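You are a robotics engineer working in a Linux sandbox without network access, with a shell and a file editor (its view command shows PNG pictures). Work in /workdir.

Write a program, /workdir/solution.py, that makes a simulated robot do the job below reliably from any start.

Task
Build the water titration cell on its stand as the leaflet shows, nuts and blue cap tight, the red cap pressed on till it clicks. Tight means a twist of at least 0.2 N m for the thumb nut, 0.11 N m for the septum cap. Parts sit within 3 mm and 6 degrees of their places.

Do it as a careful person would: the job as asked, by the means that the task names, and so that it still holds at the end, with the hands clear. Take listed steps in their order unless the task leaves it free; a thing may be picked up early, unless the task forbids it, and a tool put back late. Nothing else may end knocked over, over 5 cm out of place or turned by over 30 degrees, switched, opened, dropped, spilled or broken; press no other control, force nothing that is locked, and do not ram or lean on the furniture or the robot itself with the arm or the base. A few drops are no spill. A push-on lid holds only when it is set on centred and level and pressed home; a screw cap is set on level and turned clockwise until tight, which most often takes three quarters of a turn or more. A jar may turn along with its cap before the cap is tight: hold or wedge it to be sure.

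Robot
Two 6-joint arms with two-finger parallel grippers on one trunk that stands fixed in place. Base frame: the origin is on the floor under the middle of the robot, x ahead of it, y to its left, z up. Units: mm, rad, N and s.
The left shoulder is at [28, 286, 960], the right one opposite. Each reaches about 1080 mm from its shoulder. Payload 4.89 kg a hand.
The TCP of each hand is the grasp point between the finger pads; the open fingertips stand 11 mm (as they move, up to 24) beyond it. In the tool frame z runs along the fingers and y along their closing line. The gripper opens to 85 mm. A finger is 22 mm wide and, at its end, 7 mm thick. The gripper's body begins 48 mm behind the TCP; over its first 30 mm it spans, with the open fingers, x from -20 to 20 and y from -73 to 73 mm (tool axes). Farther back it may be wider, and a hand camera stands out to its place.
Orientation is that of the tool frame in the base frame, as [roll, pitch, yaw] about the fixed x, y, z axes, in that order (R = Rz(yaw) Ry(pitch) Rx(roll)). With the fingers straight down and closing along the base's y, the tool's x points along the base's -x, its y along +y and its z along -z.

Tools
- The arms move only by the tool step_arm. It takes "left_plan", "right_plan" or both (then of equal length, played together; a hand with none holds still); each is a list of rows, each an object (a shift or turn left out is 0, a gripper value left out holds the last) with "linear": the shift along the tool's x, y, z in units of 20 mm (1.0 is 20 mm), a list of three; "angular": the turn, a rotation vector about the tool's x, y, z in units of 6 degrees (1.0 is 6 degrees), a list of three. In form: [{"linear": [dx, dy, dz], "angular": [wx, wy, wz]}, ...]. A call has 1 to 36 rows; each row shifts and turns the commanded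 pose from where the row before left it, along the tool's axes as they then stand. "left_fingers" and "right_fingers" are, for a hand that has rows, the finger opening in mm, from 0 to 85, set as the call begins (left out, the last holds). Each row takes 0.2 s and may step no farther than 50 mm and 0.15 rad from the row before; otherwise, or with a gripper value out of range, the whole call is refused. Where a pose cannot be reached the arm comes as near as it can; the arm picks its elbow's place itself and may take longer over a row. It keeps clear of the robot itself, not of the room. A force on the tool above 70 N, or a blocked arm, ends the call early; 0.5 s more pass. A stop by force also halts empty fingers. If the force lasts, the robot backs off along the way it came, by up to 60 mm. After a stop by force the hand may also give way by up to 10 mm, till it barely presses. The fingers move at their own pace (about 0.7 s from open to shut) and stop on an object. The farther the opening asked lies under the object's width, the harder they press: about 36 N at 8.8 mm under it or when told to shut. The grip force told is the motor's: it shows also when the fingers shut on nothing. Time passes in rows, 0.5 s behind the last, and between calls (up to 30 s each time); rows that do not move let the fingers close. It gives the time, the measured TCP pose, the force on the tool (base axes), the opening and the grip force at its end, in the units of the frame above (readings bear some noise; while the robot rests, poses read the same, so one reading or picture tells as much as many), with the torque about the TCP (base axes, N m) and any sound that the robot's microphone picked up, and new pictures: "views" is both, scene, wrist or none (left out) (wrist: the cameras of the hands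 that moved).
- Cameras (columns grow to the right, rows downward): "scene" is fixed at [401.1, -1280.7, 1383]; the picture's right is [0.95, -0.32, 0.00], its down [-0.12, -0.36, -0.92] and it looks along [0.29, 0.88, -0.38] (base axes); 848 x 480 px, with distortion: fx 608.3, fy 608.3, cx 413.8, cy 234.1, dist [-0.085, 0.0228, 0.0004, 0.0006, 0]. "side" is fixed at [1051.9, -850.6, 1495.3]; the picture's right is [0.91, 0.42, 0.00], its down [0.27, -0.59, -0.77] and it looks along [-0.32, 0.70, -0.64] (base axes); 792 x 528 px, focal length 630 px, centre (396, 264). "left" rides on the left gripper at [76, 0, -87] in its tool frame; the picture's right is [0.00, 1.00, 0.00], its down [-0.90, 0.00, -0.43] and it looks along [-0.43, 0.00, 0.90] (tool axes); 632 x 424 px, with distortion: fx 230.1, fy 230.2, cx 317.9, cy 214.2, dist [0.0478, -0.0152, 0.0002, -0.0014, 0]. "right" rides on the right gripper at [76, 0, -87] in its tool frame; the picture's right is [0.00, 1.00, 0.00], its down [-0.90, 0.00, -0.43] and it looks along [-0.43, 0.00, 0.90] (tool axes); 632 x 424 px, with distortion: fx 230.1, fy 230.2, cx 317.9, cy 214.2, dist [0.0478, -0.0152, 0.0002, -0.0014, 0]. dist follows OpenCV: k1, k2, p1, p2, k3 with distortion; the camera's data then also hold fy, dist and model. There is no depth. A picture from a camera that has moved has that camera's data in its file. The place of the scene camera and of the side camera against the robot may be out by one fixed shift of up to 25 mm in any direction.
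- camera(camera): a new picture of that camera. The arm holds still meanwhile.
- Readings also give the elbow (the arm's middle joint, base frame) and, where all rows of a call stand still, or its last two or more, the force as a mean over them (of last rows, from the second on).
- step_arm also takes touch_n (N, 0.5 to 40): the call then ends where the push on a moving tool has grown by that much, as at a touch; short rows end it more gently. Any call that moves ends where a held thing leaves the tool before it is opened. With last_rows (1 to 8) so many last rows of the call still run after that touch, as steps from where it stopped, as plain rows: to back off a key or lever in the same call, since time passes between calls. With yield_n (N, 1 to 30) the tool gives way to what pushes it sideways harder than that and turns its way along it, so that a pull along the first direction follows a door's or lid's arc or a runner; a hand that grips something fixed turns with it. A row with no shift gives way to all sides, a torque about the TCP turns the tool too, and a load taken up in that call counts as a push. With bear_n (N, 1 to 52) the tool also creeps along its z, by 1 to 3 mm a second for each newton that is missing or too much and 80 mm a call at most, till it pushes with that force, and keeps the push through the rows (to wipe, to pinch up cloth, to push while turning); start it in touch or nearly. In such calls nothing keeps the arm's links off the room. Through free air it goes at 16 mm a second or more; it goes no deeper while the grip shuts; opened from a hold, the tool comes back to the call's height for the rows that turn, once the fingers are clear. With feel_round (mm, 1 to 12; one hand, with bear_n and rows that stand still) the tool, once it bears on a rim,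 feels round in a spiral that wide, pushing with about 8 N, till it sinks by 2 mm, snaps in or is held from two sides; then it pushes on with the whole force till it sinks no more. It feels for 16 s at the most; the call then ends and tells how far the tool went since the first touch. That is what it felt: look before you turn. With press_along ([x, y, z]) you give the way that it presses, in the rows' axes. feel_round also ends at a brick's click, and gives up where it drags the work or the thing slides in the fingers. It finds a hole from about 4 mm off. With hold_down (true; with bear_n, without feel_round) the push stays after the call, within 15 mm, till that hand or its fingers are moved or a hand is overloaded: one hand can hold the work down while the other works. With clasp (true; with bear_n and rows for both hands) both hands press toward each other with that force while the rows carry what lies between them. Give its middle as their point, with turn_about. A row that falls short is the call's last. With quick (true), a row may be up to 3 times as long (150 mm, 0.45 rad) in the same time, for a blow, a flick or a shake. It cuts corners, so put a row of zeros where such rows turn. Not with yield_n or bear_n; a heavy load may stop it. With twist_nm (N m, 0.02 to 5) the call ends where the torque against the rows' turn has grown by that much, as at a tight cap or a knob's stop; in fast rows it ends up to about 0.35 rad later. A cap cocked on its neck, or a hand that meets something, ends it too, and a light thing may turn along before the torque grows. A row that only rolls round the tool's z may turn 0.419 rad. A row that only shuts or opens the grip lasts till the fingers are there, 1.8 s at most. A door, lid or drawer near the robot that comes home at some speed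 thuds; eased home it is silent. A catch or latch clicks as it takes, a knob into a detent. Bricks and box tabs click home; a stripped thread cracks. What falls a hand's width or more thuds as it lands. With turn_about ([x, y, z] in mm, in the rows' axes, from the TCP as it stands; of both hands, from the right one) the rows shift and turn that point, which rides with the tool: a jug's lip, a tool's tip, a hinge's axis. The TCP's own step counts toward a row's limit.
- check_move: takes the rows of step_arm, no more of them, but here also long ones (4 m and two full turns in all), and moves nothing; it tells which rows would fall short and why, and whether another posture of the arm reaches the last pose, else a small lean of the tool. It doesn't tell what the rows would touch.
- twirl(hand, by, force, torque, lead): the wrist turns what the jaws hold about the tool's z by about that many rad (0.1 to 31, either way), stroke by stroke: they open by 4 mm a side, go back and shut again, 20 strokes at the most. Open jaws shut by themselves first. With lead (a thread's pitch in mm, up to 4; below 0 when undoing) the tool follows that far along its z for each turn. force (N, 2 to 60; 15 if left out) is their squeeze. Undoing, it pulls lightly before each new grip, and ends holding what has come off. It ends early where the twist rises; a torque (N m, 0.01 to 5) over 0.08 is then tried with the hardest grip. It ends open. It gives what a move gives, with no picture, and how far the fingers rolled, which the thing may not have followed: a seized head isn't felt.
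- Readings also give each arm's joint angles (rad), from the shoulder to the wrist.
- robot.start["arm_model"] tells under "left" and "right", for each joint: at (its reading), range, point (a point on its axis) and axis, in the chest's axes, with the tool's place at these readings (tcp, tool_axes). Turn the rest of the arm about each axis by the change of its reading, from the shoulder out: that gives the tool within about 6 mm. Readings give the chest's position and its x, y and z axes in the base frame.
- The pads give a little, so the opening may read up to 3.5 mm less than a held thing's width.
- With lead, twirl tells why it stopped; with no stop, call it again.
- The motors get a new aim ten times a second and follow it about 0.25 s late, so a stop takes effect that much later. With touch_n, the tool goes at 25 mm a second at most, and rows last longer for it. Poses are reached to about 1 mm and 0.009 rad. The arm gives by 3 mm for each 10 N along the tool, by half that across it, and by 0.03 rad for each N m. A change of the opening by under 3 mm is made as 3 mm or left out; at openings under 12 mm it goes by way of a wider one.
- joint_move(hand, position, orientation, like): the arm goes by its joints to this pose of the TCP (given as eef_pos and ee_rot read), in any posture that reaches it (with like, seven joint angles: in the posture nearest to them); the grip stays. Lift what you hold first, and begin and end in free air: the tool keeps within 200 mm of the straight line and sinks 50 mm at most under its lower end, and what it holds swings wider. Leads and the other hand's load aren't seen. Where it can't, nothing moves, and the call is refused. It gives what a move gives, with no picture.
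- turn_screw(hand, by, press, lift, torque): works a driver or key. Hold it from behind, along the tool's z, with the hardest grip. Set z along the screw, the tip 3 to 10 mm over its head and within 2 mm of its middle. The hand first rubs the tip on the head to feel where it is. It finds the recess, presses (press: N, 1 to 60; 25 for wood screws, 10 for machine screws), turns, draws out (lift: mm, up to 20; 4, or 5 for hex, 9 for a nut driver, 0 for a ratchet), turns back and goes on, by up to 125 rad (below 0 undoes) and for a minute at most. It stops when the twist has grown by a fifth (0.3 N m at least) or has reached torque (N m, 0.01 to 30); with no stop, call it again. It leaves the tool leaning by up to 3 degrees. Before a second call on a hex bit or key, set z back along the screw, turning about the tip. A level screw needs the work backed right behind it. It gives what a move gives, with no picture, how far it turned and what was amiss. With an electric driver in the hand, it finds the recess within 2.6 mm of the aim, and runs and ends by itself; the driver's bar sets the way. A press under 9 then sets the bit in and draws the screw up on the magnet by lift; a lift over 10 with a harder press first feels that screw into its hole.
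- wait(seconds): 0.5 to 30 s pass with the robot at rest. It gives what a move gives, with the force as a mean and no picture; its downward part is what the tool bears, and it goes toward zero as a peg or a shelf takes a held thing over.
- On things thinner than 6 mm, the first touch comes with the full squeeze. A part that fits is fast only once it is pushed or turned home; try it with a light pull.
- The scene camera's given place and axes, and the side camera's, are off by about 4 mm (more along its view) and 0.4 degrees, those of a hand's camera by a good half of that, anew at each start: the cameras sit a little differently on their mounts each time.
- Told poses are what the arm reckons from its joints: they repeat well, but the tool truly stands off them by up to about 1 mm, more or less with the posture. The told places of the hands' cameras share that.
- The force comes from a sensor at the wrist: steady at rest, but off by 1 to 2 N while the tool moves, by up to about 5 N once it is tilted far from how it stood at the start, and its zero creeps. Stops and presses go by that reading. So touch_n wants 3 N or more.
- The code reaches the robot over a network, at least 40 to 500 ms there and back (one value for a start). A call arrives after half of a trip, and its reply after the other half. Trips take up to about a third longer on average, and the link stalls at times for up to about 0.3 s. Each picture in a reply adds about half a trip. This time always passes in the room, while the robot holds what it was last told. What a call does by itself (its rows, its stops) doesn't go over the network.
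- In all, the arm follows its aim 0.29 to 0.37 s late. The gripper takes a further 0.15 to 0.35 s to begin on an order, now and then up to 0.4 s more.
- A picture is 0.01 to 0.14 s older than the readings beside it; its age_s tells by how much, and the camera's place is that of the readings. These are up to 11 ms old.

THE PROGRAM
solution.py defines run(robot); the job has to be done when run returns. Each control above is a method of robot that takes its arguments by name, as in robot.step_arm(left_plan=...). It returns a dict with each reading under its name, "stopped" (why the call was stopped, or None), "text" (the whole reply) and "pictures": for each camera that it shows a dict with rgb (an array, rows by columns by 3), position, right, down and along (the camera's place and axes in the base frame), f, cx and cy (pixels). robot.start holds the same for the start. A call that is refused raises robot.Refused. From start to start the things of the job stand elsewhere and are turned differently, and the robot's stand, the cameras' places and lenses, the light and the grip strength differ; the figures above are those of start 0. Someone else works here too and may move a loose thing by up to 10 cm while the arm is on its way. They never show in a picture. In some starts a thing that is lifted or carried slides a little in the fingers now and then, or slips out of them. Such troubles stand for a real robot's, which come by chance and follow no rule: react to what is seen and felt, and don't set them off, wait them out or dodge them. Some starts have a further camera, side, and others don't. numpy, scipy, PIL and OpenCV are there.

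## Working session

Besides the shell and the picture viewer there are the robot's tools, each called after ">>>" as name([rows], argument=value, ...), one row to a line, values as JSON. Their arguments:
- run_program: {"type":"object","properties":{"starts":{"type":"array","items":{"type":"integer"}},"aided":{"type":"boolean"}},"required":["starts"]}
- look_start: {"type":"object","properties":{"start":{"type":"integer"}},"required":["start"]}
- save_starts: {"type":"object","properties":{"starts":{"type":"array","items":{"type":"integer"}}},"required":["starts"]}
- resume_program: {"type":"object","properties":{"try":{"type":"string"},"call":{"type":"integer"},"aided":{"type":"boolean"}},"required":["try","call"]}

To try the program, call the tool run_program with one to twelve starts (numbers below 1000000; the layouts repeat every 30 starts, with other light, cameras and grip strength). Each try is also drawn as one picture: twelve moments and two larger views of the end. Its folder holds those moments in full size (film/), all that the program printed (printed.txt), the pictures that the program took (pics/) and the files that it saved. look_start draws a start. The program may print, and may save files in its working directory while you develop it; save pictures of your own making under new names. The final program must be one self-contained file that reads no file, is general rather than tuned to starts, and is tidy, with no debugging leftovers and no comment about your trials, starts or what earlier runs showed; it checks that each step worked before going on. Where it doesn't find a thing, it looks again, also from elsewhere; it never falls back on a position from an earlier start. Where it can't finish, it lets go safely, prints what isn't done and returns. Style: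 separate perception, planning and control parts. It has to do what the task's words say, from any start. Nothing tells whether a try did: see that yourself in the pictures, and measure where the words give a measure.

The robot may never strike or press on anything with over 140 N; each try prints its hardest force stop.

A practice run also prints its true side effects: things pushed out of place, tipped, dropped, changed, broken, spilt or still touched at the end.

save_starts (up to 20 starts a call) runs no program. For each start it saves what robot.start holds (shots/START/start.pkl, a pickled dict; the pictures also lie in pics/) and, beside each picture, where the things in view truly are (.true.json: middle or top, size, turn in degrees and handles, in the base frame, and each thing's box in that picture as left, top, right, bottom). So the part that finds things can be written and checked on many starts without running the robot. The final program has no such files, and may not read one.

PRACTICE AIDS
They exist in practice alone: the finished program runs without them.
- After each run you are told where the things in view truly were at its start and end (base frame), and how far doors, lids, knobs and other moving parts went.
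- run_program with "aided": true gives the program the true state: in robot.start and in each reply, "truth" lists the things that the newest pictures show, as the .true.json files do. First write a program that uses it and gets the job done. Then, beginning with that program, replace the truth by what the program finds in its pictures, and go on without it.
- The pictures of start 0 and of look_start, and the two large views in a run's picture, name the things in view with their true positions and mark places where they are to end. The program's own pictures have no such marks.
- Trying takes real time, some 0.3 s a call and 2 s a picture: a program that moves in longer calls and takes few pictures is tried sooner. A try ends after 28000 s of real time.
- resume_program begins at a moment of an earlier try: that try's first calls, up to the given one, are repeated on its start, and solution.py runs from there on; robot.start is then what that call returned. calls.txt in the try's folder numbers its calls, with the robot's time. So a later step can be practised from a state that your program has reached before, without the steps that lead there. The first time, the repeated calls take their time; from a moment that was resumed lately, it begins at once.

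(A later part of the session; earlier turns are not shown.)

```bash
cd /workdir/w; cat src/55_build.py
```

```text
class Handler(Bench):
    """Picks parts up and sets them down."""

    def hand_costs(self):
        return {hand: 0.7 * (hand != self.busy) + 3 * self.setbacks[hand] for hand in HANDS}

    def inspect(self, arm, part, expected):
        """Checks from close by that a part is where it was thought to be, and notes just where."""
        view, others = arm.look(), self.scene.others(part)
        seen, otherwise = find_closely(part, expected, view, others)
        log('   seen', part.kind, (seen[:3, 3] - expected[:3, 3]) @ arm.pose[:3, :3], round(likeness(part.shape, seen, [view], others), 2))
        moved = np.linalg.norm(apply(seen, part.shape.middle) - apply(expected, part.shape.middle))
        part.sure = likeness(part.shape, seen, [view], others) > 0.27 and (otherwise or moved < 5)
        if not part.sure:
            raise Trouble(f'the {part.kind} is not where it was')
        if otherwise:
            part.pose = seen
            raise Trouble(f'the {part.kind} is turned another way than it seemed')
        part.pose = min(spins(part.kind, seen), key=lambda T: angle_between(T[:3, 1], seen[:3, 1]))

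    def grip(self, part, transfer):
        """Looks at a part from just above, comes down on it and shuts the jaws. Returns the arm."""
        arm, grasp = self.use(transfer.hand), transfer.source @ transfer.hold
        rise = max(45, part.cloud[:, 2].max() - BENCH + 22 - lowest(grasp, transfer.opening))
        self.travel(arm, within_reach(arm.hand, shifted(grasp, UP * rise)), transfer.opening)
        self.inspect(arm, part, transfer.source)
        grasp, part.sure = part.pose @ transfer.hold, False
        arm.settle(shifted(grasp, UP * (arm.pose[2, 3] - grasp[2, 3])), 0.8)
        if arm.lower(grasp[2, 3] + 4):
            raise Trouble(f'the fingers met something above the {part.kind}')
        arm.settle(shifted(grasp, UP * 4), 0.8)
        to_bench = lowest(grasp, transfer.width) < 3 and is_lying(part.pose) and part.shape.radius < 8
        if arm.lower(grasp[2, 3] - 6 * to_bench, 1.5, 3):
            if arm.pose[2, 3] > grasp[2, 3] + 2.5:
                raise Trouble(f'the fingers met something beside the {part.kind}')
            arm.line(shifted(arm.aim, UP * 0.6), 1)
        arm.jaws(0)
        part.in_hand, part.taken = inverse(arm.pose) @ part.pose, transfer._replace(source=part.pose)
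        part.in_hand[1, 3] = inverse(transfer.hold)[1, 3]
        self.check_grip(arm, part)
        return arm

    def pick(self, part, transfer):
        rise = 45 if self.scene.supports(part) else 15
        arm = self.grip(part, transfer)
        arm.rise(rise)
        self.check_grip(arm, part)
        return arm

    @staticmethod
    def holds(arm, part):
        return abs(arm.opening - part.taken.width) < 3.5

    def check_grip(self, arm, part):
        part.pose = arm.pose @ part.in_hand
        if not self.holds(arm, part):
            raise Trouble(f'the {part.kind} is not in the jaws')

    @staticmethod
    def let_go(arm, part, rise=45):
        opening = part.taken.width + 6
        part.pose, part.in_hand, part.taken, part.perched = arm.pose @ part.in_hand, None, None, False
        arm.jaws(opening)
        arm.rise(rise)

    def set_down(self, arm, part, target, rise=25):
        goal = target @ inverse(part.in_hand)
        self.travel(arm, shifted(goal, UP * rise), part=part)
        self.check_grip(arm, part)
        arm.lower(goal[2, 3] - LAYING_AIR - 6, 2.5, 3)
        self.let_go(arm, part)
        part.pose, part.sure = target, not is_lying(target)

    def drag(self, part, hand, start, way):
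        """Drags or rolls a part aside under the shut fingertips."""
        arm = self.use(hand)
        self.travel(arm, within_reach(hand, shifted(start, UP * 45)), 40)
        self.inspect(arm, part, part.pose)
        arm.jaws(0)
        arm.settle(shifted(start, UP * 8), 0.8)
        zero, part.sure = arm.force, False
        arm.lower(start[2, 3] - 3, 1.5, 3)
        arm.push(3, zero, start[2, 3] - 3)
        arm.line(shifted(arm.aim, way), 3)
        arm.rise(45)

    def stage(self, part, step):
        """Moves a part so that it comes nearer to being held as its step needs. Returns whether there was a way."""
        transfer = plan_staging(self.scene, part, step, self.hand_costs())
        if transfer:
            log('STAGE', part.kind, transfer.hand, round(transfer.cost, 1), transfer.target[:3, 3], transfer.source[2, 2].round(1), transfer.target[2, 2].round(1), [round(angle_between(-(T @ transfer.hold)[:3, 2], UP) / DEG) for T in transfer[3:5]], transfer.width)
            self.set_down(self.pick(part, transfer), part, transfer.target)
            return True
        dragging = plan_dragging(self.scene, part)
        if dragging:
            log('STAGE drag', part.kind, dragging[0], dragging[2])
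            self.drag(part, *dragging)
        return bool(dragging)

    def put_back(self):
        """Puts back what the working hand still holds, and lifts the hand clear."""
        arm = self.arms[self.busy]
        arm.play([], still=4)
        for part in [part for part in self.scene.parts if part.taken]:
            if self.holds(arm, part):
                part.pose = arm.pose @ part.in_hand
                self.set_down(arm, part, part.taken.source, 45)
                return
            part.pose = shifted(part.taken.source, (arm.pose - part.taken.source)[:3, 3] * (0.8, 0.8, 0))
            part.in_hand, part.taken, part.sure = None, None, False
        arm.jaws(arm.opening + 4)
        arm.rise(45)

    def persist(self, action, *arguments):
        """Does something, and begins it anew after each trouble."""
        self.setbacks.clear()
        for left in range(TRIES, -1, -1):
            try:
                return action(*arguments)
            except Trouble as trouble:
                log('TROUBLE', trouble)
                self.clear_hand()
                if not left:
                    raise
                print(f'Trying again, as {trouble}.')

    def clear_hand(self):
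        """Empties and lifts the working hand. A part that cannot be put back is lowered onto whatever is under it."""
        try:
            self.put_back()
        except Trouble:
            log('TROUBLE in recovering')
            arm = self.arms[self.busy]
            for part in [part for part in self.scene.parts if part.taken]:
                if self.holds(arm, part):
                    arm.lower(BENCH)
                self.let_go(arm, part)
                part.sure = False


class Builder(Handler):
    """Fits the parts one by one."""

    def prepare(self, step):
        """Moves a step's part early if the growing cell would be in the way of taking it."""
        later = self.scene.before(step)
        part = self.scene.parts[later.parts.index(later.part_for(step))]
        if part.sure and gets_boxed_in(self.scene, part, step, self.hand_costs()):
            self.stage(part, step)
            if not part.sure:
                self.find(part)

    def plan(self, part, step):
        """A way to take a part to its place, after turning or moving it on the bench if need be."""
        for _ in range(4):
            if not part.sure:
                self.find(part)
            transfer = plan_fitting(self.scene, step, self.hand_costs())
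            if transfer:
                log('PLAN', step.kind, transfer.hand, round(transfer.cost, 1), 'tilt', [round(angle_between(-(T @ transfer.hold)[:3, 2], UP) / DEG) for T in transfer[3:5]], 'hold', transfer.hold[:3, 3], transfer.opening)
                return transfer
            if not self.stage(part, step):
                break
        part.sure = False
        raise Trouble(f'there is no way to grip the {part.kind}')

    def aim(self, arm, part, step):
        """Measures the held part and its place in one picture. Returns the place."""
        view = arm.look()
        self.check_grip(arm, part)
        place = find_place(self.scene, step, view)
        if part.kind in RODS:
            part.pose, place = find_tip_and_bore(part.shape, part.pose, place, step, view)
            log_truth(part.shape, part.pose, arm.pose[:3, :3] * (1, 1, -1))
        elif part.kind != 'stirrer':
            part.pose = find_in_hand(part.shape, part.pose, view)
        part.in_hand = inverse(arm.pose) @ part.pose
        return nearest_spin(part.kind, place, part.pose)

    def aim_rod(self, arm, part, step, place):
        """Holds a rod's tip in front of its bore and measures both, till the tip shows where it was expected."""
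        for _ in range(5):
            arm.settle(sighting(part, step, place), 1.2)
            expected = part.in_hand
            place = self.aim(arm, part, step)
            if apart(part.pose, arm.pose @ expected) < 2.5:
                return place
        raise Trouble(f'the tip of the {part.kind} cannot be seen')

    @staticmethod
    def descend(arm, part, step, place):
        """Brings the held part over a place and lowers it till it touches. Returns the TCP's height at that place."""
        goal = shifted(place, UP * step.drop) @ inverse(part.in_hand)
        home = goal[2, 3]
        arm.settle(shifted(goal, UP * (arm.pose[2, 3] - home)), 1.0)
        if not arm.lower(home + step.entry + 4):
            arm.settle(shifted(goal, UP * (step.entry + 4)))
            arm.lower(home - 4 * (part.kind != 'stirrer'), 2.5)
        log('   LEFT', step.kind, round(arm.pose[2, 3] - home, 1), 'of', step.entry)
        return home

    def enter(self, arm, part, step):
        """Lowers the held part into its seat, feeling round if it catches. Returns its place."""
        for width in (3, 4, 5):
            place = self.aim(arm, part, step)
            home = self.descend(arm, part, step, place)
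            if arm.pose[2, 3] - home > (2.5 if step.push else step.short) and not step.drop:
                arm.feel_round(width, 14 if step.push else 8)
                log('   LEFT after feeling', round(arm.pose[2, 3] - home, 1))
            self.check_grip(arm, part)
            log('   AIM', step.kind, arm.hand, 'yaw', round(heading(arm.pose) / DEG), 'vision', (place - self.scene.place_of(step))[:2, 3], 'final', (part.pose - self.scene.place_of(step))[:2, 3])
            if arm.pose[2, 3] - home < step.short:
                return place
            arm.rise(home + hover_height(step) - arm.pose[2, 3])
        raise Trouble(f'the {part.kind} does not go in')

    def enter_rod(self, arm, part, step):
        """Like `enter`. A rod would swing between the pads if it were pushed before it is well inside its bore."""
        place = part.taken.target
        for x, y in ((0, 0), (0, 0), (0, 1.3), (0, -1.3), (1.6, 0), (-1.6, 0)):
            place, across = self.aim_rod(arm, part, step, place), arm.pose[:3, 1]
            home = self.descend(arm, part, step, shifted(place, x * np.cross(UP, across) + y * across))
            if 2.5 < arm.pose[2, 3] - home < 25:
                arm.feel_round(3, 14)
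                log('   LEFT after feeling', round(arm.pose[2, 3] - home, 1))
            self.check_grip(arm, part)
            left = arm.pose[2, 3] - home
            if left < step.short:
                return place
            if left > step.entry - 6:  # its tip stands on the rim, which tells how far it sticks out
                part.in_hand = inverse(arm.pose) @ shifted(part.pose, UP * (step.entry - left))
            arm.rise(hover_height(step) - left)
        raise Trouble(f'the {part.kind} does not go in')

    def screw(self, arm, part, step, place):
        """Turns the held part clockwise, a quarter turn at a time, till it is tight. Ends with the jaws open.

        Once the part resists, the strokes go in small steps. Its twist is the torque that goes when the jaws open.
        """
        start, axis = arm.pose, apply(arm.pose, part.in_hand[:3, 3])
        home, gently = (place @ inverse(part.in_hand))[2, 3], False

        def way(count):
            return [turned(start, rot_z(-a), axis) for a in np.linspace(0, np.pi / 2, count)]

        for _ in range(int(4 * step.short / step.pitch) + 8):
            stopped = None
            if gently:
                arm.wring(way(31)[1:], axis, step.twist)
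            else:
                rows = [shifted(T, -UP * 1.5 * (start[2, 3] > home + 2)) for T in way(12)]
                stopped = arm.play(rows[:1] * 4 + rows, fingers=0, twist_nm=0.5 * step.twist)
            held, force, twist = self.holds(arm, part), arm.force, arm.torque_about(axis)
            arm.jaws(part.taken.width + 7)
            force, twist = force - arm.force, twist - arm.torque_about(axis)
            log('  stroke', _, gently, 'left', round(arm.pose[2, 3] - home, 1), 'twist', round(twist, 2), force, bool(stopped))
            pushed_aside = np.linalg.norm(force[:2]) > 11
            if gently and held and not pushed_aside and twist > 0.8 * step.twist:
                return
            gently = twist > 0.3 * step.twist or pushed_aside or bool(stopped)
            shift = np.r_[0.5 * arm.give(force)[:2] * (not gently), max(-step.pitch / 4, home - start[2, 3])]
            start, axis = shifted(start, shift), axis + shift
            done = (heading(start) - heading(arm.aim) + 0.5) % (2 * np.pi) - 0.5
            arm.play(way(12)[:max(1, int(done / (np.pi / 22)))][::-1], still=2)
            arm.aim = arm.pose
            if not held:
                raise Trouble(f'the {part.kind} is not in the jaws')
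            if gently:
                arm.settle(start, 1.0)
        raise Trouble(f'the {part.kind} does not get tight')

    def press(self, arm, part, place, force):
        """Feels for the part's top with the fingertips, and presses on it till it is home or harder does not help."""
        opening, axes = 6 * (part.kind == 'generator'), arm.aim[:3, :3]
        goal = pose(apply(place, UP * part.shape.height) - axes @ lowest_tip(axes), axes)
        arm.jaws(opening)
        arm.settle(shifted(goal, UP * (arm.pose[2, 3] - goal[2, 3])), 1.0)
        zero = arm.force
        arm.lower(goal[2, 3] - 5, 2.5)
        log('   TOP', part.kind, round(arm.pose[2, 3] - goal[2, 3], 1))
        if force:
            arm.push(force, zero, goal[2, 3] - 4)
            log('   TOP pressed', round(arm.pose[2, 3] - goal[2, 3], 1), arm.force - zero, arm.clicked)
            if arm.pose[2, 3] - goal[2, 3] > 1.2 or part.kind == 'red cap' and not arm.clicked:
                arm.push(HARDEST_PUSH, zero, goal[2, 3] - 4)
                log('   TOP harder', round(arm.pose[2, 3] - goal[2, 3], 1), arm.force - zero, arm.clicked)
        height = arm.pose[2, 3] - goal[2, 3]
        arm.ease(zero)
        arm.rise(30)
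        part.pose = shifted(place, UP * height)
        if abs(height) > 3 or part.kind == 'red cap' and not arm.clicked:
            raise Trouble(f'the {part.kind} is not home')

    def check_by_sight(self, arm, part, place):
        """Looks at a part that was let go. The stirrer shows faintly in the glass, so it is looked for outside too."""
        arm.jaws(50)
        view = arm.look()
        part.pose, match = find_at(self.scene, part, place, view)
        off = part.middle - apply(place, part.shape.middle)
        log('   SIGHT', part.kind, off, round(match, 2), round(angle_between(part.pose[:3, 2], place[:3, 2]) / DEG))
        if part.kind == 'stirrer':
            astray = match < 0.1 and self.scene.locate(part, [view], around(place[:3, 3], 200), 0.5)
        else:
            astray = match < 0.07 or np.linalg.norm(off) > 4.5 or off[2] > 1.5
        if astray:
            raise Trouble(f'the {part.kind} is not in its place')

    def fit(self, step):
        part = self.scene.part_for(step)
        transfer = self.plan(part, step)
        if step.twist and apart(transfer.source, transfer.target) < 3 and self.scene.supports(part):
            arm = self.grip(part, transfer)
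            place = shifted(part.pose, UP * (transfer.target - part.pose)[2, 3])
        else:
            arm = self.pick(part, transfer)
            self.travel(arm, shifted(transfer.target @ inverse(part.in_hand), UP * hover_height(step)), part=part)
            self.check_grip(arm, part)
            arm.clicked = False
            place = (self.enter_rod if part.kind in RODS else self.enter)(arm, part, step)
        try:
            if step.twist:
                self.screw(arm, part, step, place)
        finally:
            self.let_go(arm, part, 70 if part.kind == 'stirrer' else 45)
            part.sure = True
        if step.push or step.twist:
            self.press(arm, part, place, step.push)
        else:
            self.check_by_sight(arm, part, place)
        part.pose, part.fitted = nearest_spin(part.kind, self.scene.place_of(step), place), True
        checkpoint(self, f'done{sum(part.fitted for part in self.scene.parts) - 1}')

    def build(self):
        if restore(self): return resume(self)  # dev
        self.persist(self.survey)
        checkpoint(self, 'survey')
        for step in STEPS:
            with contextlib.suppress(Trouble):
                self.persist(self.prepare, step)
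        for step in STEPS:
            self.persist(self.fit, step)


def run(robot):
    job = Builder(robot)
    for action in (job.build, job.withdraw):
        try:
            action()
        except Trouble as trouble:
            print(f'Stopped: {trouble}.')
    missing = [step.kind for step in STEPS[job.scene.fitted_count():]]
    print('Not done: ' + ', '.join(missing) + '.' if missing else 'The cell is built.')
```

```bash
cd /workdir/w; cat exp17.py; echo -----; cat dev.py; echo -----; cat lib7.py; echo ----; cat exp11.py
```

```text
def truth_of(name):
    return next((t for t in getattr(Counted, 'truth', []) if t['name'] == name), None)

def run(robot):
    job = Builder(Counted(robot)); restore(job); sc = job.scene
    bar, rod = sc['stirrer'], sc['drain']
    floor = sc.stand.pose @ pose((0, 0, 29.5))
    site = Site([floor @ pose((0, 0, 1.5), rot_z(a)) for a in (0, np.pi)], sc.clouds(rod), [], 90, spare=28)
    tr = plan_transfer('drain', pick_site(sc, rod), site, job.hand_costs(), True)
    log('PLAN', tr.hand, tr.cost)
    arm = job.pick(rod, tr)
    v = arm.look()
    H = refine(sc.holder.shape, sc.holder.pose, [v], FLAT, others=sc.others(sc.holder))
    hole = apply(H, IN_HOLDER['drain']); hole[2] = rod.pose[2, 3]
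    log('HOLE - tip', (hole - rod.pose[:3, 3]) @ arm.pose[:3, :3], 'holder moved', (H - sc.holder.pose)[:3, 3])
    axes = (tr.target @ inverse(rod.in_hand))[:3, :3]
    tip = apply(inverse(arm.pose), hole)
    def at(x, y, z): return pose(apply(floor, (x, y, z)) - axes @ tip, axes)
    side = np.sign(axes[:, 0] @ floor[:3, 0])
    job.travel(arm, at(0, 0, 95), part=rod)
    arm.look()
    arm.lower(at(0, 0, 18)[2, 3])
    last = [None]
    def see(tag):
        arm.line(at(-12 * side, 0, 18), 8, still=1)
        v = arm.look(); rod.pose = arm.pose @ rod.in_hand
        T, m = find_at(sc, bar, sc.place_of(STEPS[2]), v); bar.pose = T
        L = inverse(floor) @ T; c = apply(L, bar.shape.middle); th = (np.arctan2(L[1, 2], L[0, 2]) + np.pi / 2) % np.pi - np.pi / 2
        t = truth_of('cell stirrer'); d = truth_of('drain tube'); cell = truth_of('titration cell')
        tc, tt = apply(inverse(floor), t['centre']), ((t['yaw'] - heading(floor) / DEG + 90) % 180 - 90) * DEG
        move = last[0] and ((tc - last[0][0]) @ rot_z(last[0][1]))[:2].round(1), last[0] and round((tt - last[0][1]) / DEG)
        log('BAR', tag, 'moved', move, '| seen', c[:2].round(1), round(th / DEG, 1), round(m, 2), 'true', tc[:2].round(1), round(tt / DEG), t['tilt'], 'rod', d and ((np.array(d['centre']) - rod.middle) @ floor[:3, :3]).round(1), d and d['tilt'], 'cell', cell and apply(inverse(floor), cell['centre'])[:2].round(1))
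        with open('bar.txt', 'a') as f: print(SHOT[0], *t['centre'], t['yaw'], file=f)
        last[0] = tc, tt
        return tc * (1, 1, 0), rot_z(tt)
    def push(c, R, a, b, z=1.5):
        A, B = c + R @ (*a, 0), c + R @ (*b, 0)
        A *= min(1, 21.3 / np.linalg.norm(A))
        arm.settle(at(*A[:2], 13), 0.5)
        if arm.lower(at(0, 0, z)[2, 3], 2.5, 3): log('   touched at', arm.pose[2, 3] - at(0, 0, 0)[2, 3])
        way = floor[:3, :3] @ (B - A)
        arm.line(shifted(arm.aim, way), 1.5, still=1, touch_n=5)
        back = shifted(arm.aim, -unit(way) * 2)
        arm.play([back, shifted(back, UP * 6), shifted(back, UP * (18 - z))])
    c, R = see('start')
    for e, z, n in [(0, 1.5, 0), (9, 1.5, 8), (-9, 1.5, 8), (9, 4, 8), (-9, 4, 8), (0, 1.5, 0), ('end', 1.5, 0), (9, 5.5, 8), (-9, 5.5, 8), (9, 6.5, 8), (-9, 6.5, 8), (0, 1.5, 0), ('end', 1.5, 4), ('end', 1.5, 0), (10.5, 2, 8), (-10.5, 2, 8), (6, 5.5, 8), (-6, 5.5, 8), (0, 1.5, 0)]:
        a, b, _ = c @ R
        if e == 'end':
            s = np.sign(a); n = abs(a) + n
            push(c, R, (17.5 * s, 0), ((15 - n) * s, 0), z); tag = f'end by {-n * s:.1f}'
        else:
            s = np.sign(b); n = n or abs(b); reach = np.sqrt(49 - max(z - 2, 0) ** 2)
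            push(c, R, (e, 10 * s), (e, (reach - n) * s), z); tag = f'side e {e} z {z} by {-n * s:.1f}'
        c, R = see(tag)
-----


import pickle, time, base64, zlib
np.set_printoptions(precision=2, suppress=True, linewidth=200, legacy='1.25' if np.__version__ >= '2' else False)
LOG = open('log.txt', 'w')
SHOT = [0]
CALLS = [0]
STATE = None
T0 = time.process_time()
def log(*a): print(*a, file=LOG, flush=True)
class Counted:
    def __init__(self, robot):
        self._r = robot; self.start = robot.start; self.Refused = robot.Refused
        if STATE is not None:
            self.start = dict(robot.start); self.start['pictures'] = {h: robot.camera(camera=h)['pictures'][h] for h in HANDS}
    def __getattr__(self, name):
        def call(**kw):
            r = getattr(self._r, name)(**kw); CALLS[0] += 1
            if 'truth' in r: Counted.truth = r['truth']
            return r
        return call
def trace(arm, options):
    r = arm.reply; extra = [l for l in r['text'].split('\n') if l and not l.startswith(('left', 'right', 'chest', 'time_s', 'stopped', 'pictures'))]
    opt = {k.split('_')[-1] if 'fingers' in k else k: np.round(v, 2).tolist() for k, v in options.items()}
    log(f"   #{CALLS[0]} {r['time_s']:.0f}s {arm.hand[0]}", arm.pose[:3, 3].round(1), 'off', (arm.pose[:3, 3] - arm.aim[:3, 3]).round(1), 'F', arm.force.round(1), 'T', arm.torque, 'w', arm.opening, r[arm.hand + '_grip_force'], opt or '', (r['stopped'] or '').split(';')[0].replace('the force on the tool changed by as much as was asked', 'touch')[:160], extra or '')
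def keep(arm, picture):
    SHOT[0] += 1
    p = dict(picture); p['png'] = cv2.imencode('.png', p.pop('rgb'))[1]
    with open('views.pkl', 'ab') as f: pickle.dump(dict(n=SHOT[0], hand=arm.hand, picture=p, tool=arm.pose, opening=arm.opening, mount=arm.camera.mount.copy(), neutral=arm.camera.neutral, time=arm.reply['time_s'], things=[(t.kind, t.pose, t.fitted, t.in_hand) for t in JOB[0].scene.things()]), f)
    log('   shot', SHOT[0])
JOB = [None]
def checkpoint(job, tag):
    sc = job.scene
    st = dict(tag=tag, call=CALLS[0], things=[{k: v for k, v in t.__dict__.items() if k != 'shape'} for t in (sc.stand, sc.leaflet, sc.holder, *sc.parts)], busy=job.busy,
              arms={h: (a.aim, a.camera.mount, a.camera.neutral, a.pads is not None) for h, a in job.arms.items()})
    def plain(x):
        if isinstance(x, np.ndarray): return {'nd': x.tolist()}
        if isinstance(x, dict): return {k: plain(v) for k, v in x.items()}
        if isinstance(x, (list, tuple)): return [plain(v) for v in x]
        return x.item() if isinstance(x, np.generic) else x
    with open('state.txt', 'a') as f: f.write(repr(plain(st)) + '\n')
    log('== checkpoint', tag, 'call', CALLS[0], f'cpu {time.process_time() - T0:.0f}')
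def restore(job):
    JOB[0] = job
    if STATE is None: return False
    def rich(x):
        if isinstance(x, dict): return np.array(x['nd']) if 'nd' in x else {k: rich(v) for k, v in x.items()}
        return [rich(v) for v in x] if isinstance(x, list) else x
    st = rich(STATE); sc = job.scene; CALLS[0] = st['call']; job.busy = st['busy']
    for t, d in zip((sc.stand, sc.leaflet, sc.holder, *sc.parts), st['things']): t.__dict__.update(d)
    for h, (aim, mount, neutral, pads) in st['arms'].items():
        a = job.arms[h]; a.aim, a.camera.mount, a.camera.neutral = aim, mount, neutral
        if pads: a.pads = (pad_shape(85), np.eye(4), [], np.zeros(6))
    return True

TRUE_NAMES = {'cell': 'titration cell', 'stirrer': 'cell stirrer', 'seal ring': 'seal ring', 'cover': 'cell cover', 'septum': 'septum', 'bush': 'electrode bush', 'stopper': 'bored stopper', 'indicator': 'indicator electrode', 'drain': 'drain tube', 'generator': 'generator electrode', 'drying tube': 'drying tube', 'nut': 'thumb nut', 'blue cap': 'septum cap', 'red cap': 'drying tube cap'}
def log_truth(shape, T, axes=np.eye(3)):
    kind = next(k for k, s in SHAPES.items() if s is shape); m = apply(T, shape.middle)
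    ts = [t for t in getattr(Counted, 'truth', []) if t.get('name') == TRUE_NAMES[kind]]
    if ts:
        t = min(ts, key=lambda t: np.linalg.norm(np.array(t['centre']) - m))
        log('   TRUE', kind, ((np.array(t['centre']) - m) @ axes).round(1), 'tilt', t.get('tilt'))
def resume(job):
    for step in STEPS * (not job.scene['cell'].fitted):
        job.persist(job.prepare, step)
    for step in STEPS[job.scene.fitted_count():]:
        job.persist(job.fit, step)
-----

----
_run = run
def run(robot): _run(Counted(robot))
```

```bash
cd /workdir/w; cat t56.py; echo -----; cat t57.py; echo -----; cat off.py; echo; cat src/30_kin.py
```

```text
from off import *
def samples(runs):
    out=[]
    for run in runs:
        D={d['n']:d for d in shots(run)}
        for l in open(f'/workdir/runs/{run}/bar.txt'):
            n,x,y,z,yaw=l.split(); d=D[int(n)]
            st=next(T for k,T,f,ih in d['things'] if k=='stand')
            R=rot_z(float(yaw)*DEG)@rot_y(np.pi/2); c=np.array([float(x),float(y),774.0])
            out.append((run,d,st,pose(c-R@SHAPES['stirrer'].middle,R)))
    return out
if __name__=='__main__':
    S=samples(['042_start622']); ims=[]
    for run,d,st,T in S[:12]:
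        v=view_of(d); ims.append(draw(v,[(SHAPES['stirrer'],T)],5,(apply(st,(0,0,34)),36)))
    sheet(ims,4,'a.png')
-----
from t56 import *
shape=SHAPES['stirrer']
def turns(T,angles): return [turned(T, rot_z(a*DEG), apply(T,shape.middle)) for a in angles]
def coarse(place,v,others,step=15):
    shifts=level_shifts(19.5,1.5); shifts=shifts[np.linalg.norm(shifts,axis=1)<=19.5]
    return best_of(shape,turns(place,range(0,180,step)),[v],shifts,others)[1]
def A(place,v,others): return refine(shape,coarse(place,v,others),[v],FLAT,others=others,reaches=(3,2,1.5,1.5))
def B(place,v,others): return refine(shape,coarse(place,v,others,6),[v],(5,5,0,0,0,1),others=others,reaches=(4,3,3,2,2))
def C(place,v,others):
    T=coarse(place,v,others); best=(-1,None); shifts=level_shifts(2.4,0.4)
    for P in turns(T,np.arange(-18,18.1,1.5)):
        points,normals=v.edges(shape,P,others,1.0); px=v.project(points+shifts[:,None])
        step=np.linalg.norm(v.read(v.rgb,px+normals)-v.read(v.rgb,px-normals),axis=2)
        s=np.sqrt(step).mean(1); k=s.argmax()
        if s[k]>best[0]: best=s[k],shifted(P,shifts[k])
    return best[1]
def D(place,v,others):
    T=coarse(place,v,others); best=(-1,None); shifts=level_shifts(2.4,0.4)
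    for P in turns(T,np.arange(-18,18.1,1.5)):
        points,normals=v.edges(shape,P,others,1.0); px=v.project(points+shifts[:,None])
        step=np.linalg.norm(v.read(v.rgb,px+normals)-v.read(v.rgb,px-normals),axis=2)
        s=(np.sqrt(step)*v.agreement(px,normals)).mean(1); k=s.argmax()
        if s[k]>best[0]: best=s[k],shifted(P,shifts[k])
    return best[1]
def E(place,v,others):
    T=coarse(place,v,others)
    tries=[refine(shape,P,[v],(5,5,0,0,0,1),others=others,reaches=(3,3,2,2)) for P in turns(T,range(-16,17,4))]
    return max(tries,key=lambda P: clarities(shape,P,[v],others).mean())
def sharpest(sh,poses,v,shifts,others,power=0.5,gap=1.0):
    best=(-1,None)
    for P in poses:
        points,normals=v.edges(sh,P,others,1.0); px=v.project(points+shifts[:,None])
        step=np.linalg.norm(v.read(v.rgb,px+gap*normals)-v.read(v.rgb,px-gap*normals),axis=2)
        s=(step**power).mean(1); k=s.argmax()
        if s[k]>best[0]: best=s[k],shifted(P,shifts[k])
    return best[1]
SIDES=Shape(Tube(4.5,2.5,22.5,edges='s'))
def F(place,v,others,power=0.5,gap=1.0,sides=SIDES):
    T=sharpest(shape,turns(coarse(place,v,others),np.arange(-18,18.1,3)),v,level_shifts(2.4,0.4),others)
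    return sharpest(sides,turns(T,np.arange(-8,8.1,0.5)),v,np.outer(np.arange(-1,1.01,0.1),np.cross(UP,T[:3,2])),others,power,gap)
def G(place,v,others): return F(place,v,others,1.0)
def H(place,v,others): return F(place,v,others,1.0,1.5)
def I(place,v,others): return F(place,v,others,0.5,1.5)
def J(place,v,others): return F(place,v,others,1.0,1.0,Shape(Tube(4.5,4,21,edges='s')))
def K(place,v,others): return F(place,v,others,1.0,1.0,Shape(Tube(4.2,3,22,edges='s')))
if __name__=='__main__':
  S=samples(sys.argv[2:])
  for f in sys.argv[1]:
    errs=[]; t=time.time()
    for run,d,st,T in S:
        v=view_of(d); others=[(SHAPES[k],d['tool']@ih if ih is not None and not fi else P) for k,P,fi,ih in d['things'] if k!='stirrer']
        P=globals()[f](st@STEPS[2].place,v,others)
        e=(apply(P,shape.middle)-apply(T,shape.middle))@d['tool'][:3,:3]
        a=(np.arctan2(P[1,2],P[0,2])-np.arctan2(T[1,2],T[0,2])+np.pi/2)%np.pi-np.pi/2
        errs.append([e[0],e[1],a/DEG])
    errs=np.array(errs); print(f,'mean',errs.mean(0),'sd',errs.std(0),'max',np.abs(errs).max(0),round((time.time()-t)/len(S),2))
-----
"""offline helper: loads the real source + saved views"""
import glob, pickle, os, sys, time
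sys.path.insert(0, '/workdir/w')
src = ''.join(open(f).read() for f in sorted(glob.glob('/workdir/w/src/*.py')))
open('/tmp/all_src.py', 'w').write(src)
def log(*a): print(*a)
def trace(*a): pass
def keep(*a): pass
def log_truth(*a): pass
exec(compile(src, '/tmp/all_src.py', 'exec'))
np.set_printoptions(precision=2, suppress=True, linewidth=200)
from truth import truth
def shots(run):
    out = []
    with open(f'/workdir/runs/{run}/views.pkl', 'rb') as f:
        while True:
            try: d = pickle.load(f)
            except EOFError: break
            d['picture']['rgb'] = cv2.imdecode(d['picture'].pop('png'), 1); out.append(d)
    return out
def view_of(d, cam=None):
    if cam is None: cam = Camera(); cam.mount = d['mount'].copy(); cam.neutral = d.get('neutral')
    v = HandView(d['picture'], cam, d['tool'], d['opening'])
    v.hand, v.raw = d['hand'], d['picture']['rgb']
    return v
SURVEYS = {int(p.split('start')[-1]): os.path.basename(p) for p in sorted(glob.glob('/workdir/runs/01[23]_start*'))}
def draw(view, items, scale=2, crop=None, colour=(0, 255, 0), others=()):
    im = cv2.resize(view.raw, None, fx=scale, fy=scale, interpolation=cv2.INTER_CUBIC)
    for shape, T in items:
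        p, _ = view.edges(shape, T, others)
        if len(p):
            for u in view.project(p):
                cv2.circle(im, tuple(np.round(((u + 0.5) * scale - 0.5)).astype(int)), 0 if scale < 4 else 1, colour, -1)
    if crop is not None:
        c = (view.project(crop[0]) + 0.5) * scale; r = crop[1] * scale
        im = cv2.getRectSubPix(im, (2 * r, 2 * r), (float(round(c[0])) - 0.5, float(round(c[1])) - 0.5))
    return im
def sheet(ims, cols, path):
    ims = list(ims); ims += [ims[0] * 0] * (-len(ims) % cols)
    cv2.imwrite(path, np.vstack([np.hstack(ims[i:i + cols]) for i in range(0, len(ims), cols)])[..., ::-1])
NAMES = {'titration cell': 'cell', 'cell stirrer': 'stirrer', 'seal ring': 'seal ring', 'cell cover': 'cover', 'septum': 'septum', 'electrode bush': 'bush', 'bored stopper': 'stopper',
         'indicator electrode': 'indicator', 'drain tube': 'drain', 'generator electrode': 'generator', 'drying tube': 'drying tube', 'thumb nut': 'nut', 'septum cap': 'blue cap',
         'drying tube cap': 'red cap', 'electrode holder': 'holder'}
def true_poses(s):
    out = []
    for t in truth(s % 30):
        k = NAMES.get(t['name'])
        if not k: continue
        sh = SHAPES[k]; R = rot_z(t['yaw'] * DEG)
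        if k == 'stirrer': R = R @ rot_y(np.pi / 2)
        elif t['tilt'] > 170: R = R @ rot_y(np.pi)
        elif t['tilt'] > 60: R = R @ rot_y(t['tilt'] * DEG)
        c = np.array(t['centre'], float)
        if t['tilt'] < 10 and k != 'stirrer': c[2] = (744 if k in ('drain', 'indicator') else 764 if k == 'septum' else 740) + sh.height / 2
        if k == 'stirrer': c[2] = 744.5
        out.append((k, pose(c - R @ sh.middle, R), t['tilt']))
    return out
ROUGH = pickle.load(open('/workdir/w/stand_rough.pkl', 'rb'))
def state(run, tag):
    L=[l for l in open(f'/workdir/runs/{run}/state.txt') if f"'tag': '{tag}'" in l][-1]
    def rich(x):
        if isinstance(x, dict): return np.array(x['nd']) if 'nd' in x else {k: rich(v) for k, v in x.items()}
        return [rich(v) for v in x] if isinstance(x, list) else x
    st=rich(eval(L)); sc=Scene()
    for t,d in zip((sc.stand, sc.leaflet, sc.holder, *sc.parts), st['things']): t.__dict__.update(d)
    return sc



# ======================================================================================================
# Planning
# ======================================================================================================

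SIDE = {'left': 1, 'right': -1}
UPPER_ARM, FOREARM, WRIST_SIDE, WRIST_OUT, TOOL = 425.0, 392.0, 134.0, 100.0, 242.0
STRETCH = 812.0
WRIST_RANGE = 2.95
DOWN = np.diag([-1.0, 1.0, -1.0])


def shoulder(hand):
    return np.array([60.0, 420.0 * SIDE[hand], 960.0])


def flange(hand):
    return np.array([[-1, 0, 0], [0, 0, -SIDE[hand]], [0, -SIDE[hand], 0]])


def arm_plane(hand, T):
    """The arm's swing, the wrist's pitch and bend, and how far out and up the forearm has to reach."""
    wrist = T[:3, 3] - TOOL * T[:3, 2] - shoulder(hand)
    swing = np.arctan2(wrist[1], wrist[0]) + SIDE[hand] * np.arcsin(WRIST_SIDE / max(np.hypot(*wrist[:2]), 200))
    along, wrist = T[:3, 2] @ rot_z(swing), wrist @ rot_z(swing)
    pitch, bend = np.arctan2(-along[0], -along[2]), np.arccos(np.clip(-SIDE[hand] * along[1], -1, 1))
    return swing, pitch, bend, wrist[0] - WRIST_OUT * np.cos(pitch), wrist[2] + WRIST_OUT * np.sin(pitch)


def joints(hand, T, slack=0.0):
    """Swing, shoulder, elbow, pitch, bend and roll for a tool pose, or None if it is out of easy reach."""
    swing, pitch, bend, out, up = arm_plane(hand, T)
    span = np.hypot(out, up)
    rest = (rot_z(swing) @ rot_y(pitch) @ rot_x(SIDE[hand] * bend)).T @ T[:3, :3] @ flange(hand).T
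    roll = np.arctan2(rest[0, 2], rest[0, 0])
    play = 0.03 * slack
    easy = (span < STRETCH + slack and out > 230 - 20 * slack and SIDE[hand] * swing > -1.0 - play
            and -1.75 - play < pitch < 1.2 + play and abs(bend - np.pi / 2) < 1.15 + play
            and abs(roll) < WRIST_RANGE + play)
    if not easy:
        return None
    elbow = np.arccos(min((span ** 2 - UPPER_ARM ** 2 - FOREARM ** 2) / (2 * UPPER_ARM * FOREARM), 1))
    lift = np.arctan2(out, up) - np.arctan2(FOREARM * np.sin(elbow), UPPER_ARM + FOREARM * np.cos(elbow))
    return np.array([swing, lift, elbow, pitch, bend, roll])


def skeleton(hand, q):
    """The elbow, the forearm's end and the two wrist joints."""
    swing, lift, elbow, pitch = q[:4]
    a = np.array([UPPER_ARM * np.sin(lift), 0, UPPER_ARM * np.cos(lift)])
    b = a + (FOREARM * np.sin(lift + elbow), 0, FOREARM * np.cos(lift + elbow))
    c = b - (0, SIDE[hand] * WRIST_SIDE, 0)
    d = c + (WRIST_OUT * np.cos(pitch), 0, -WRIST_OUT * np.sin(pitch))
    return shoulder(hand) + np.array([a, b, c, d]) @ rot_z(swing).T


def tool_pose(hand, q):
    axes = rot_z(q[0]) @ rot_y(q[3]) @ rot_x(SIDE[hand] * q[4]) @ rot_y(q[5]) @ flange(hand)
    return pose(skeleton(hand, q)[3] + TOOL * axes[:, 2], axes)


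def arm_balls(hand, T):
    """Centres of balls, 62 mm in radius, that cover the forearm and the wrist."""
    q = joints(hand, T, slack=8)
    if q is None:
        return T[None, :3, 3] - TOOL * T[:3, 2]
    bones = skeleton(hand, q)
    return np.vstack([np.linspace(a, b, n) for a, b, n in zip(bones, bones[1:], (8, 3, 3))])


def spare_reach(hand, T):
    return STRETCH - np.hypot(*arm_plane(hand, T)[3:])


def within_reach(hand, T):
    """T, drawn back toward the shoulder as far as the arm needs."""
    for _ in range(3):
        swing, _, _, out, up = arm_plane(hand, T)
        over = out - np.sqrt(max((STRETCH - 1) ** 2 - up ** 2, 0))
        T = shifted(T, -rot_z(swing)[:, 0] * max(over, 0))
    return T


def between(A, B, step, angle):
    """Poses on the straight way from A (left out) to B."""
    spin = Rotation.from_matrix(B[:3, :3] @ A[:3, :3].T).as_rotvec()
    n = max(1, int(np.ceil(max(np.linalg.norm(B[:3, 3] - A[:3, 3]) / step, np.linalg.norm(spin) / angle))))
    return [pose(A[:3, 3] + (B[:3, 3] - A[:3, 3]) * k / n, Rotation.from_rotvec(spin * k / n).as_matrix() @ A[:3, :3])
            for k in range(1, n + 1)]


def by_joints(hand, A, B):
    """Poses on the way from A (left out) to B on which all joints turn evenly, or None."""
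    a, b = joints(hand, A, slack=4), joints(hand, B, slack=4)
    if a is None or b is None:
        return None
    fine = [tool_pose(hand, q) for q in np.linspace(a, b, 9)]
    longest = max(max(np.linalg.norm(s[:3]) / 42, np.linalg.norm(s[3:]) / 0.13)
                  for s in (untwist(inverse(P) @ Q) for P, Q in zip(fine, fine[1:])))
    return [tool_pose(hand, q) for q in np.linspace(a, b, int(8 * longest) + 2)[1:-1]] + [B]


class Room:
    """What a hand must keep clear of: the bench, and a cloud of points for each thing."""

    def __init__(self, clouds):
        self.clouds = [(cloud, cloud.min(0), cloud.max(0)) for cloud in clouds]

    def hand_gap(self, T, opening, within=16.0):
        """The hand's distance from the things, as far as it is under `within`."""
        frames, halves = hand_boxes(opening)
        frames = T @ frames
        spans = np.einsum('kij,kj->ki', np.abs(frames[:, :3, :3]), halves) + within
        lows, highs = frames[:, :3, 3] - spans, frames[:, :3, 3] + spans
        gap = within
        for cloud, low, high in self.clouds:
            for j in np.flatnonzero(((lows < high) & (highs > low)).all(1)):
                beyond = np.abs((cloud - frames[j, :3, 3]) @ frames[j, :3, :3]) - halves[j]
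                outside = np.maximum(beyond, 0)
                gap = min(gap, np.sqrt(np.einsum('ij,ij->i', outside, outside).min()))
        return gap

    def gap_of_points(self, points, radius, within=16.0):
        """The distance of balls round these points from the things."""
        gap = within
        for cloud, low, high in self.clouds:
            near = points[((points > low - radius - gap) & (points < high + radius + gap)).all(1)]
            if len(near):
                gap = min(gap, cdist(near, cloud).min() - radius)
        return gap

    def arm_gap(self, hand, T):
        balls = arm_balls(hand, T)
        return min(self.gap_of_points(balls, 62), balls[:, 2].min() - 62 - BENCH)

    def gap(self, hand, T, opening, load=None):
        """The least distance of arm, hand and load (points in the tool frame) from the things."""
        gap = min(self.hand_gap(T, opening), self.arm_gap(hand, T))
        return gap if load is None else min(gap, self.gap_of_points(apply(T, load), 2))


def lowest(T, opening, load=None):
    """The height above the bench of the lowest point of hand and load."""
    points = hand_corners(opening).reshape(-1, 3)
    return apply(T, points if load is None else np.vstack([points, load]))[:, 2].min() - BENCH


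def route(room, hand, start, goal, opening, load=None):
    """Poses that lead up from `start`, over everything and down to `goal`, or None."""
    near = apart(start, goal) < 110 and np.linalg.norm(untwist(inverse(start) @ goal)[3:]) < 0.5
    ends = [min(room.gap(hand, T, opening, load) - 1.5, 12) for T in (start, goal)]
    heights = [lowest(T, opening, load) for T in (start, goal)]

    def rise(T, by):
        return [within_reach(hand, P) for P in between(T, shifted(T, UP * by), 20, 1)] if by > 1 else []

    def clear(poses, margin):
        return all(room.gap(hand, T, opening, load) >= margin for T in poses)

    for level in ([min(heights), max(heights)] if near else []) + list(range(125, 400, 30)):
        up, down = ([T] + rise(T, level - height) for T, height in zip((start, goal), heights))
        across = by_joints(hand, up[-1], down[-1])
        if across is None:
            continue
        across = [within_reach(hand, shifted(T, UP * max(0, level - lowest(T, opening, load))))
                  for T in across[:-1]] + across[-1:]
        dense = [T for A, B in zip([up[-1]] + across, across) for T in between(A, B, 22, 0.1)]
        if clear(dense, min(ends) if level < 125 else 12) and clear(up[1:], ends[0]) and clear(down[1:], ends[1]):
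            return up[2:-1:2] + up[1:][-1:] + across + down[-3:0:-2] + down[:1] * (len(down) > 1)
    return None


def low_route(room, hand, start, goal, opening, load):
    """Like `route`, but slower, and no higher than the things under the way call for: a load should not fall far."""
    def at(T, level):
        return within_reach(hand, shifted(T, UP * (level - lowest(T, opening, load))))

    def needed(T):
        free = (level for level in range(28, 400, 12) if room.gap(hand, at(T, level), opening, load) > 14)
        return next(free, 388) + 12

    ends = [lowest(T, opening, load) for T in (start, goal)]
    way = by_joints(hand, at(start, max(ends[0], 40)), at(goal, max(ends[1], 40)))
    if way is None:
        return None
    way = [start] + [T for A, B in zip([at(start, max(ends[0], 40))] + way, way) for T in between(A, B, 20, 0.07)]
    levels = np.array([needed(T) for T in way], float)
    levels[[0, -1]] = np.maximum(levels[[0, -1]], ends)
    rows_apart = np.abs(np.arange(len(way))[:, None] - np.arange(len(way)))
    across = [at(T, level) for T, level in zip(way, (levels - 20 * np.maximum(rows_apart - 1, 0)).max(1))]
    up, down = between(start, across[0], 20, 1), between(across[-1], goal, 20, 1)
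    margins = [min(room.gap(hand, T, opening, load) - 1.5, 12) for T in (start, goal)]
    for poses, margin in ((up, margins[0]), (across, 12), (down, margins[1])):
        if any(room.gap(hand, T, opening, load) < margin or joints(hand, T, slack=6) is None for T in poses):
            return None
    return up + across[1:] + down


CAMERA = pose((76, 0, -87), np.array([[0, -0.9028, -0.4301], [1, 0, 0], [0, -0.4301, 0.9028]]))


def leaning(yaw, tilt):
    """Tool axes with level jaws: the fingers point down, and by `tilt` toward `yaw`, away from the camera."""
    return rot_z(yaw) @ rot_y(-tilt) @ DOWN


def bearing(hand, point):
    """The direction in which the arm reaches out to a point."""
    return arm_plane(hand, pose(point, DOWN))[0]


def resting(hand):
    return pose((400, 540 * SIDE[hand], 1100), leaning(0.6 * SIDE[hand], 0))


def resting_cloud(hand):
    """Points round a resting arm, which the other arm has to keep well away from."""
    T = resting(hand)
    centres = np.vstack([arm_balls(hand, T), apply(T, np.outer(np.arange(-200, 1, 50), UP))])
    return (centres[:, None] + 135 * unit(np.array(list(itertools.product((-1, 0, 1), repeat=3))))).reshape(-1, 3)
```

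```bash
cd /workdir; grep -H -E "HOLE|PLAN" runs/04[12]_*/log.txt; grep -h -E "BAR|touched" runs/042_start622/log.txt | cut -c1-200; cat w/ed.py; cat w/sum.sh; ls runs | tail -30
```

```text
runs/041_start627/log.txt:PLAN right 2.7902082112597704 [[-1.   0.   0.   0. ]
runs/042_start622/log.txt:PLAN right 2.784505864671364
runs/042_start622/log.txt:HOLE - tip [-0.11 -1.73 -0.04] holder moved [ 0.14 -0.13  0.  ]
BAR start moved (None, None) | seen [  0.5 -15.5] -29.4 0.3 true [  0.3 -14.3] -20 45 rod [ 0.2  2.  -0.1] 1 cell [1.3 0.7]
BAR side e 0 z 1.5 by 13.3 moved (array([ 0.3, 13.9]), 0) | seen [4.3 0.2] -17.1 0.44 true [ 5.3 -1.3] -20 45 rod [0.3 2.1 0.5] 1 cell [0.3 0.7]
BAR side e 9 z 1.5 by -8.0 moved (array([-1.7, -7. ]), -19) | seen [ 1.1 -7.6] -45.1 0.37 true [ 1.3 -7.3] -39 45 rod [0.8 2.1 0.6] 1 cell [0.3 0.7]
BAR side e -9 z 1.5 by 8.0 moved (array([0.7, 7. ]), -14) | seen [ 4.8 -0.2] -59.6 0.43 true [ 6.3 -2.3] -53 45 rod [0.5 1.8 0. ] 1 cell [0.3 0.7]
BAR side e 9 z 4 by -8.0 moved (array([-1.2, -6.6]), -17) | seen [-0.1 -3.5] -74.9 0.44 true [ 0.3 -5.3] -70 45 rod [ 0.6  2.2 -0.1] 1 cell [0.3 0.7]
BAR side e -9 z 4 by 8.0 moved (array([0.2, 6.3]), -13) | seen [ 6.1 -1.9] -89.7 0.39 true [ 6.3 -3.3] -83 45 rod [0.2 1.3 0.2] 1 cell [0.3 0.7]
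BAR side e 0 z 1.5 by -5.9 moved (array([ 0.3, -6.1]), -4) | seen [-1.9 -2.7] -89.2 0.44 true [ 0.3 -4.3] -87 45 rod [ 0.4  1.5 -0. ] 1 cell [0.3 0.7]
BAR end by -4.3 moved (array([-3. , -0.8]), 1) | seen [-0.9 -0.4] -88.7 0.42 true [-0.7 -1.3] -86 45 rod [ 1.1  2.  -0.4] 1 cell [ 0.3 -0.3]
BAR side e 9 z 5.5 by 8.0 moved (array([-0.6,  6.1]), 16) | seen [4.  1.2] -75.0 0.49 true [ 5.3 -0.3] -70 45 rod [ 0.8  2.5 -0.3] 1 cell [ 0.3 -0.3]
BAR side e -9 z 5.5 by -8.0 moved (array([ 0.8, -6.7]), 16) | seen [-2.9 -1.5] -60.0 0.45 true [-0.7 -3.3] -54 45 rod [ 0.7  1.7 -0.3] 1 cell [ 0.3 -0.3]
BAR side e 9 z 6.5 by 8.0 moved (array([-0.9,  5.6]), 16) | seen [2.7 1.3] -44.5 0.43 true [3.3 0.7] -38 45 rod [0.2 2.  0. ] 1 cell [ 0.3 -0.3]
BAR side e -9 z 6.5 by -8.0 moved (array([ 0.4, -8.6]), 16) | seen [-1.8 -6.5] -29.4 0.38 true [-1.7 -6.3] -22 45 rod [ 0.2  2.2 -0.3] 1 cell [ 0.3 -0.3]
BAR side e 0 z 1.5 by 6.4 moved (array([-0. ,  5.4]), 2) | seen [ 0.7 -1.4] -13.9 0.34 true [ 0.3 -1.3] -20 45 rod [-0.   1.6  0.3] 1 cell [ 0.3 -0.3]
BAR end by -4.8 moved (array([-3.5,  0.9]), -1) | seen [-3.6  0.4] -29.6 0.41 true [-2.7  0.8] -21 45 rod [0.9 1.5 0.1] 1 cell [ 0.3 -0.3]
BAR end by 2.7 moved (array([ 4.5, -0.4]), 1) | seen [ 0.3 -1.2] -28.9 0.41 true [ 1.3 -1.3] -20 45 rod [0.5 2.  0. ] 1 cell [ 0.3 -0.3]
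BAR side e 10.5 z 2 by 8.0 moved (array([-2. ,  2.5]), 5) | seen [-0.6  0.9] -14.9 0.4 true [0.3 1.7] -15 45 rod [ 0.7  1.7 -0.1] 1 cell [ 0.3 -0.3]
BAR side e -10.5 z 2 by -8.0 moved (array([ 0.6, -6.1]), 16) | seen [ 0.3 -4.9] 0.7 0.34 true [-0.7 -4.3] 1 45 rod [0.2 1.7 0.4] 1 cell [ 0.3 -0.3]
BAR side e 6 z 5.5 by 8.0 moved (array([-0.9,  7. ]), 14) | seen [-2.1  1.2] 15.6 0.44 true [-1.7  2.7] 15 45 rod [0.5 1.3 0.2] 1 cell [ 0.3 -0.3]
BAR side e -6 z 5.5 by -8.0 moved (array([ 0.8, -8.5]), 14) | seen [ 2.1 -4.8] 29.5 0.34 true [ 1.3 -5.3] 29 45 rod [ 0.7  1.6 -0. ] 1 cell [ 0.3 -0.3]
BAR side e 0 z 1.5 by 5.2 moved (array([0.2, 4.5]), -1) | seen [-2.4 -1.8] 17.0 0.36 true [-0.7 -1.3] 28 45 rod [ 0.6  1.4 -0. ] 1 cell [ 0.3 -0.3]
def sub(path, old, new):
    path='/workdir/w/'+path
    s=open(path).read(); assert s.count(old)==1, (path, old[:60], s.count(old)); open(path,'w').write(s.replace(old,new))
def span(path, a, b, new):
    path='/workdir/w/'+path
    s=open(path).read(); assert s.count(a)==1, (path,a,s.count(a)); i=s.index(a); j=s.index(b,i) if b else len(s)
    open(path,'w').write(s[:i]+new+s[j:])
#!/bin/bash
# one-line summary per start of a run
for d in /workdir/runs/$1_start*; do echo "== ${d##*start}: $(tail -1 $d/printed.txt | cut -c1-100) | $(grep -c '^== checkpoint done' $d/log.txt) done | $(grep -E '^TROUBLE|^STAGE|no low' $d/log.txt | sed -E 's/^(STAGE [a-z ]+) [-0-9[].*/\1/; s/^TROUBLE /!/; s/the //g; s/; commanded.*//' | cut -c1-70 | tr '\n' ';' | cut -c1-${2:-600})"; done
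035_start614
036_start600
037_start600
038_start620
038_start621
038_start622
038_start623
038_start624
038_start625
038_start626
038_start627
038_start628
038_start629
038_start630
038_start631
039_start620
040_start632
040_start633
040_start634
040_start635
040_start636
040_start637
040_start638
040_start639
040_start640
040_start641
040_start642
040_start643
041_start627
042_start622
```

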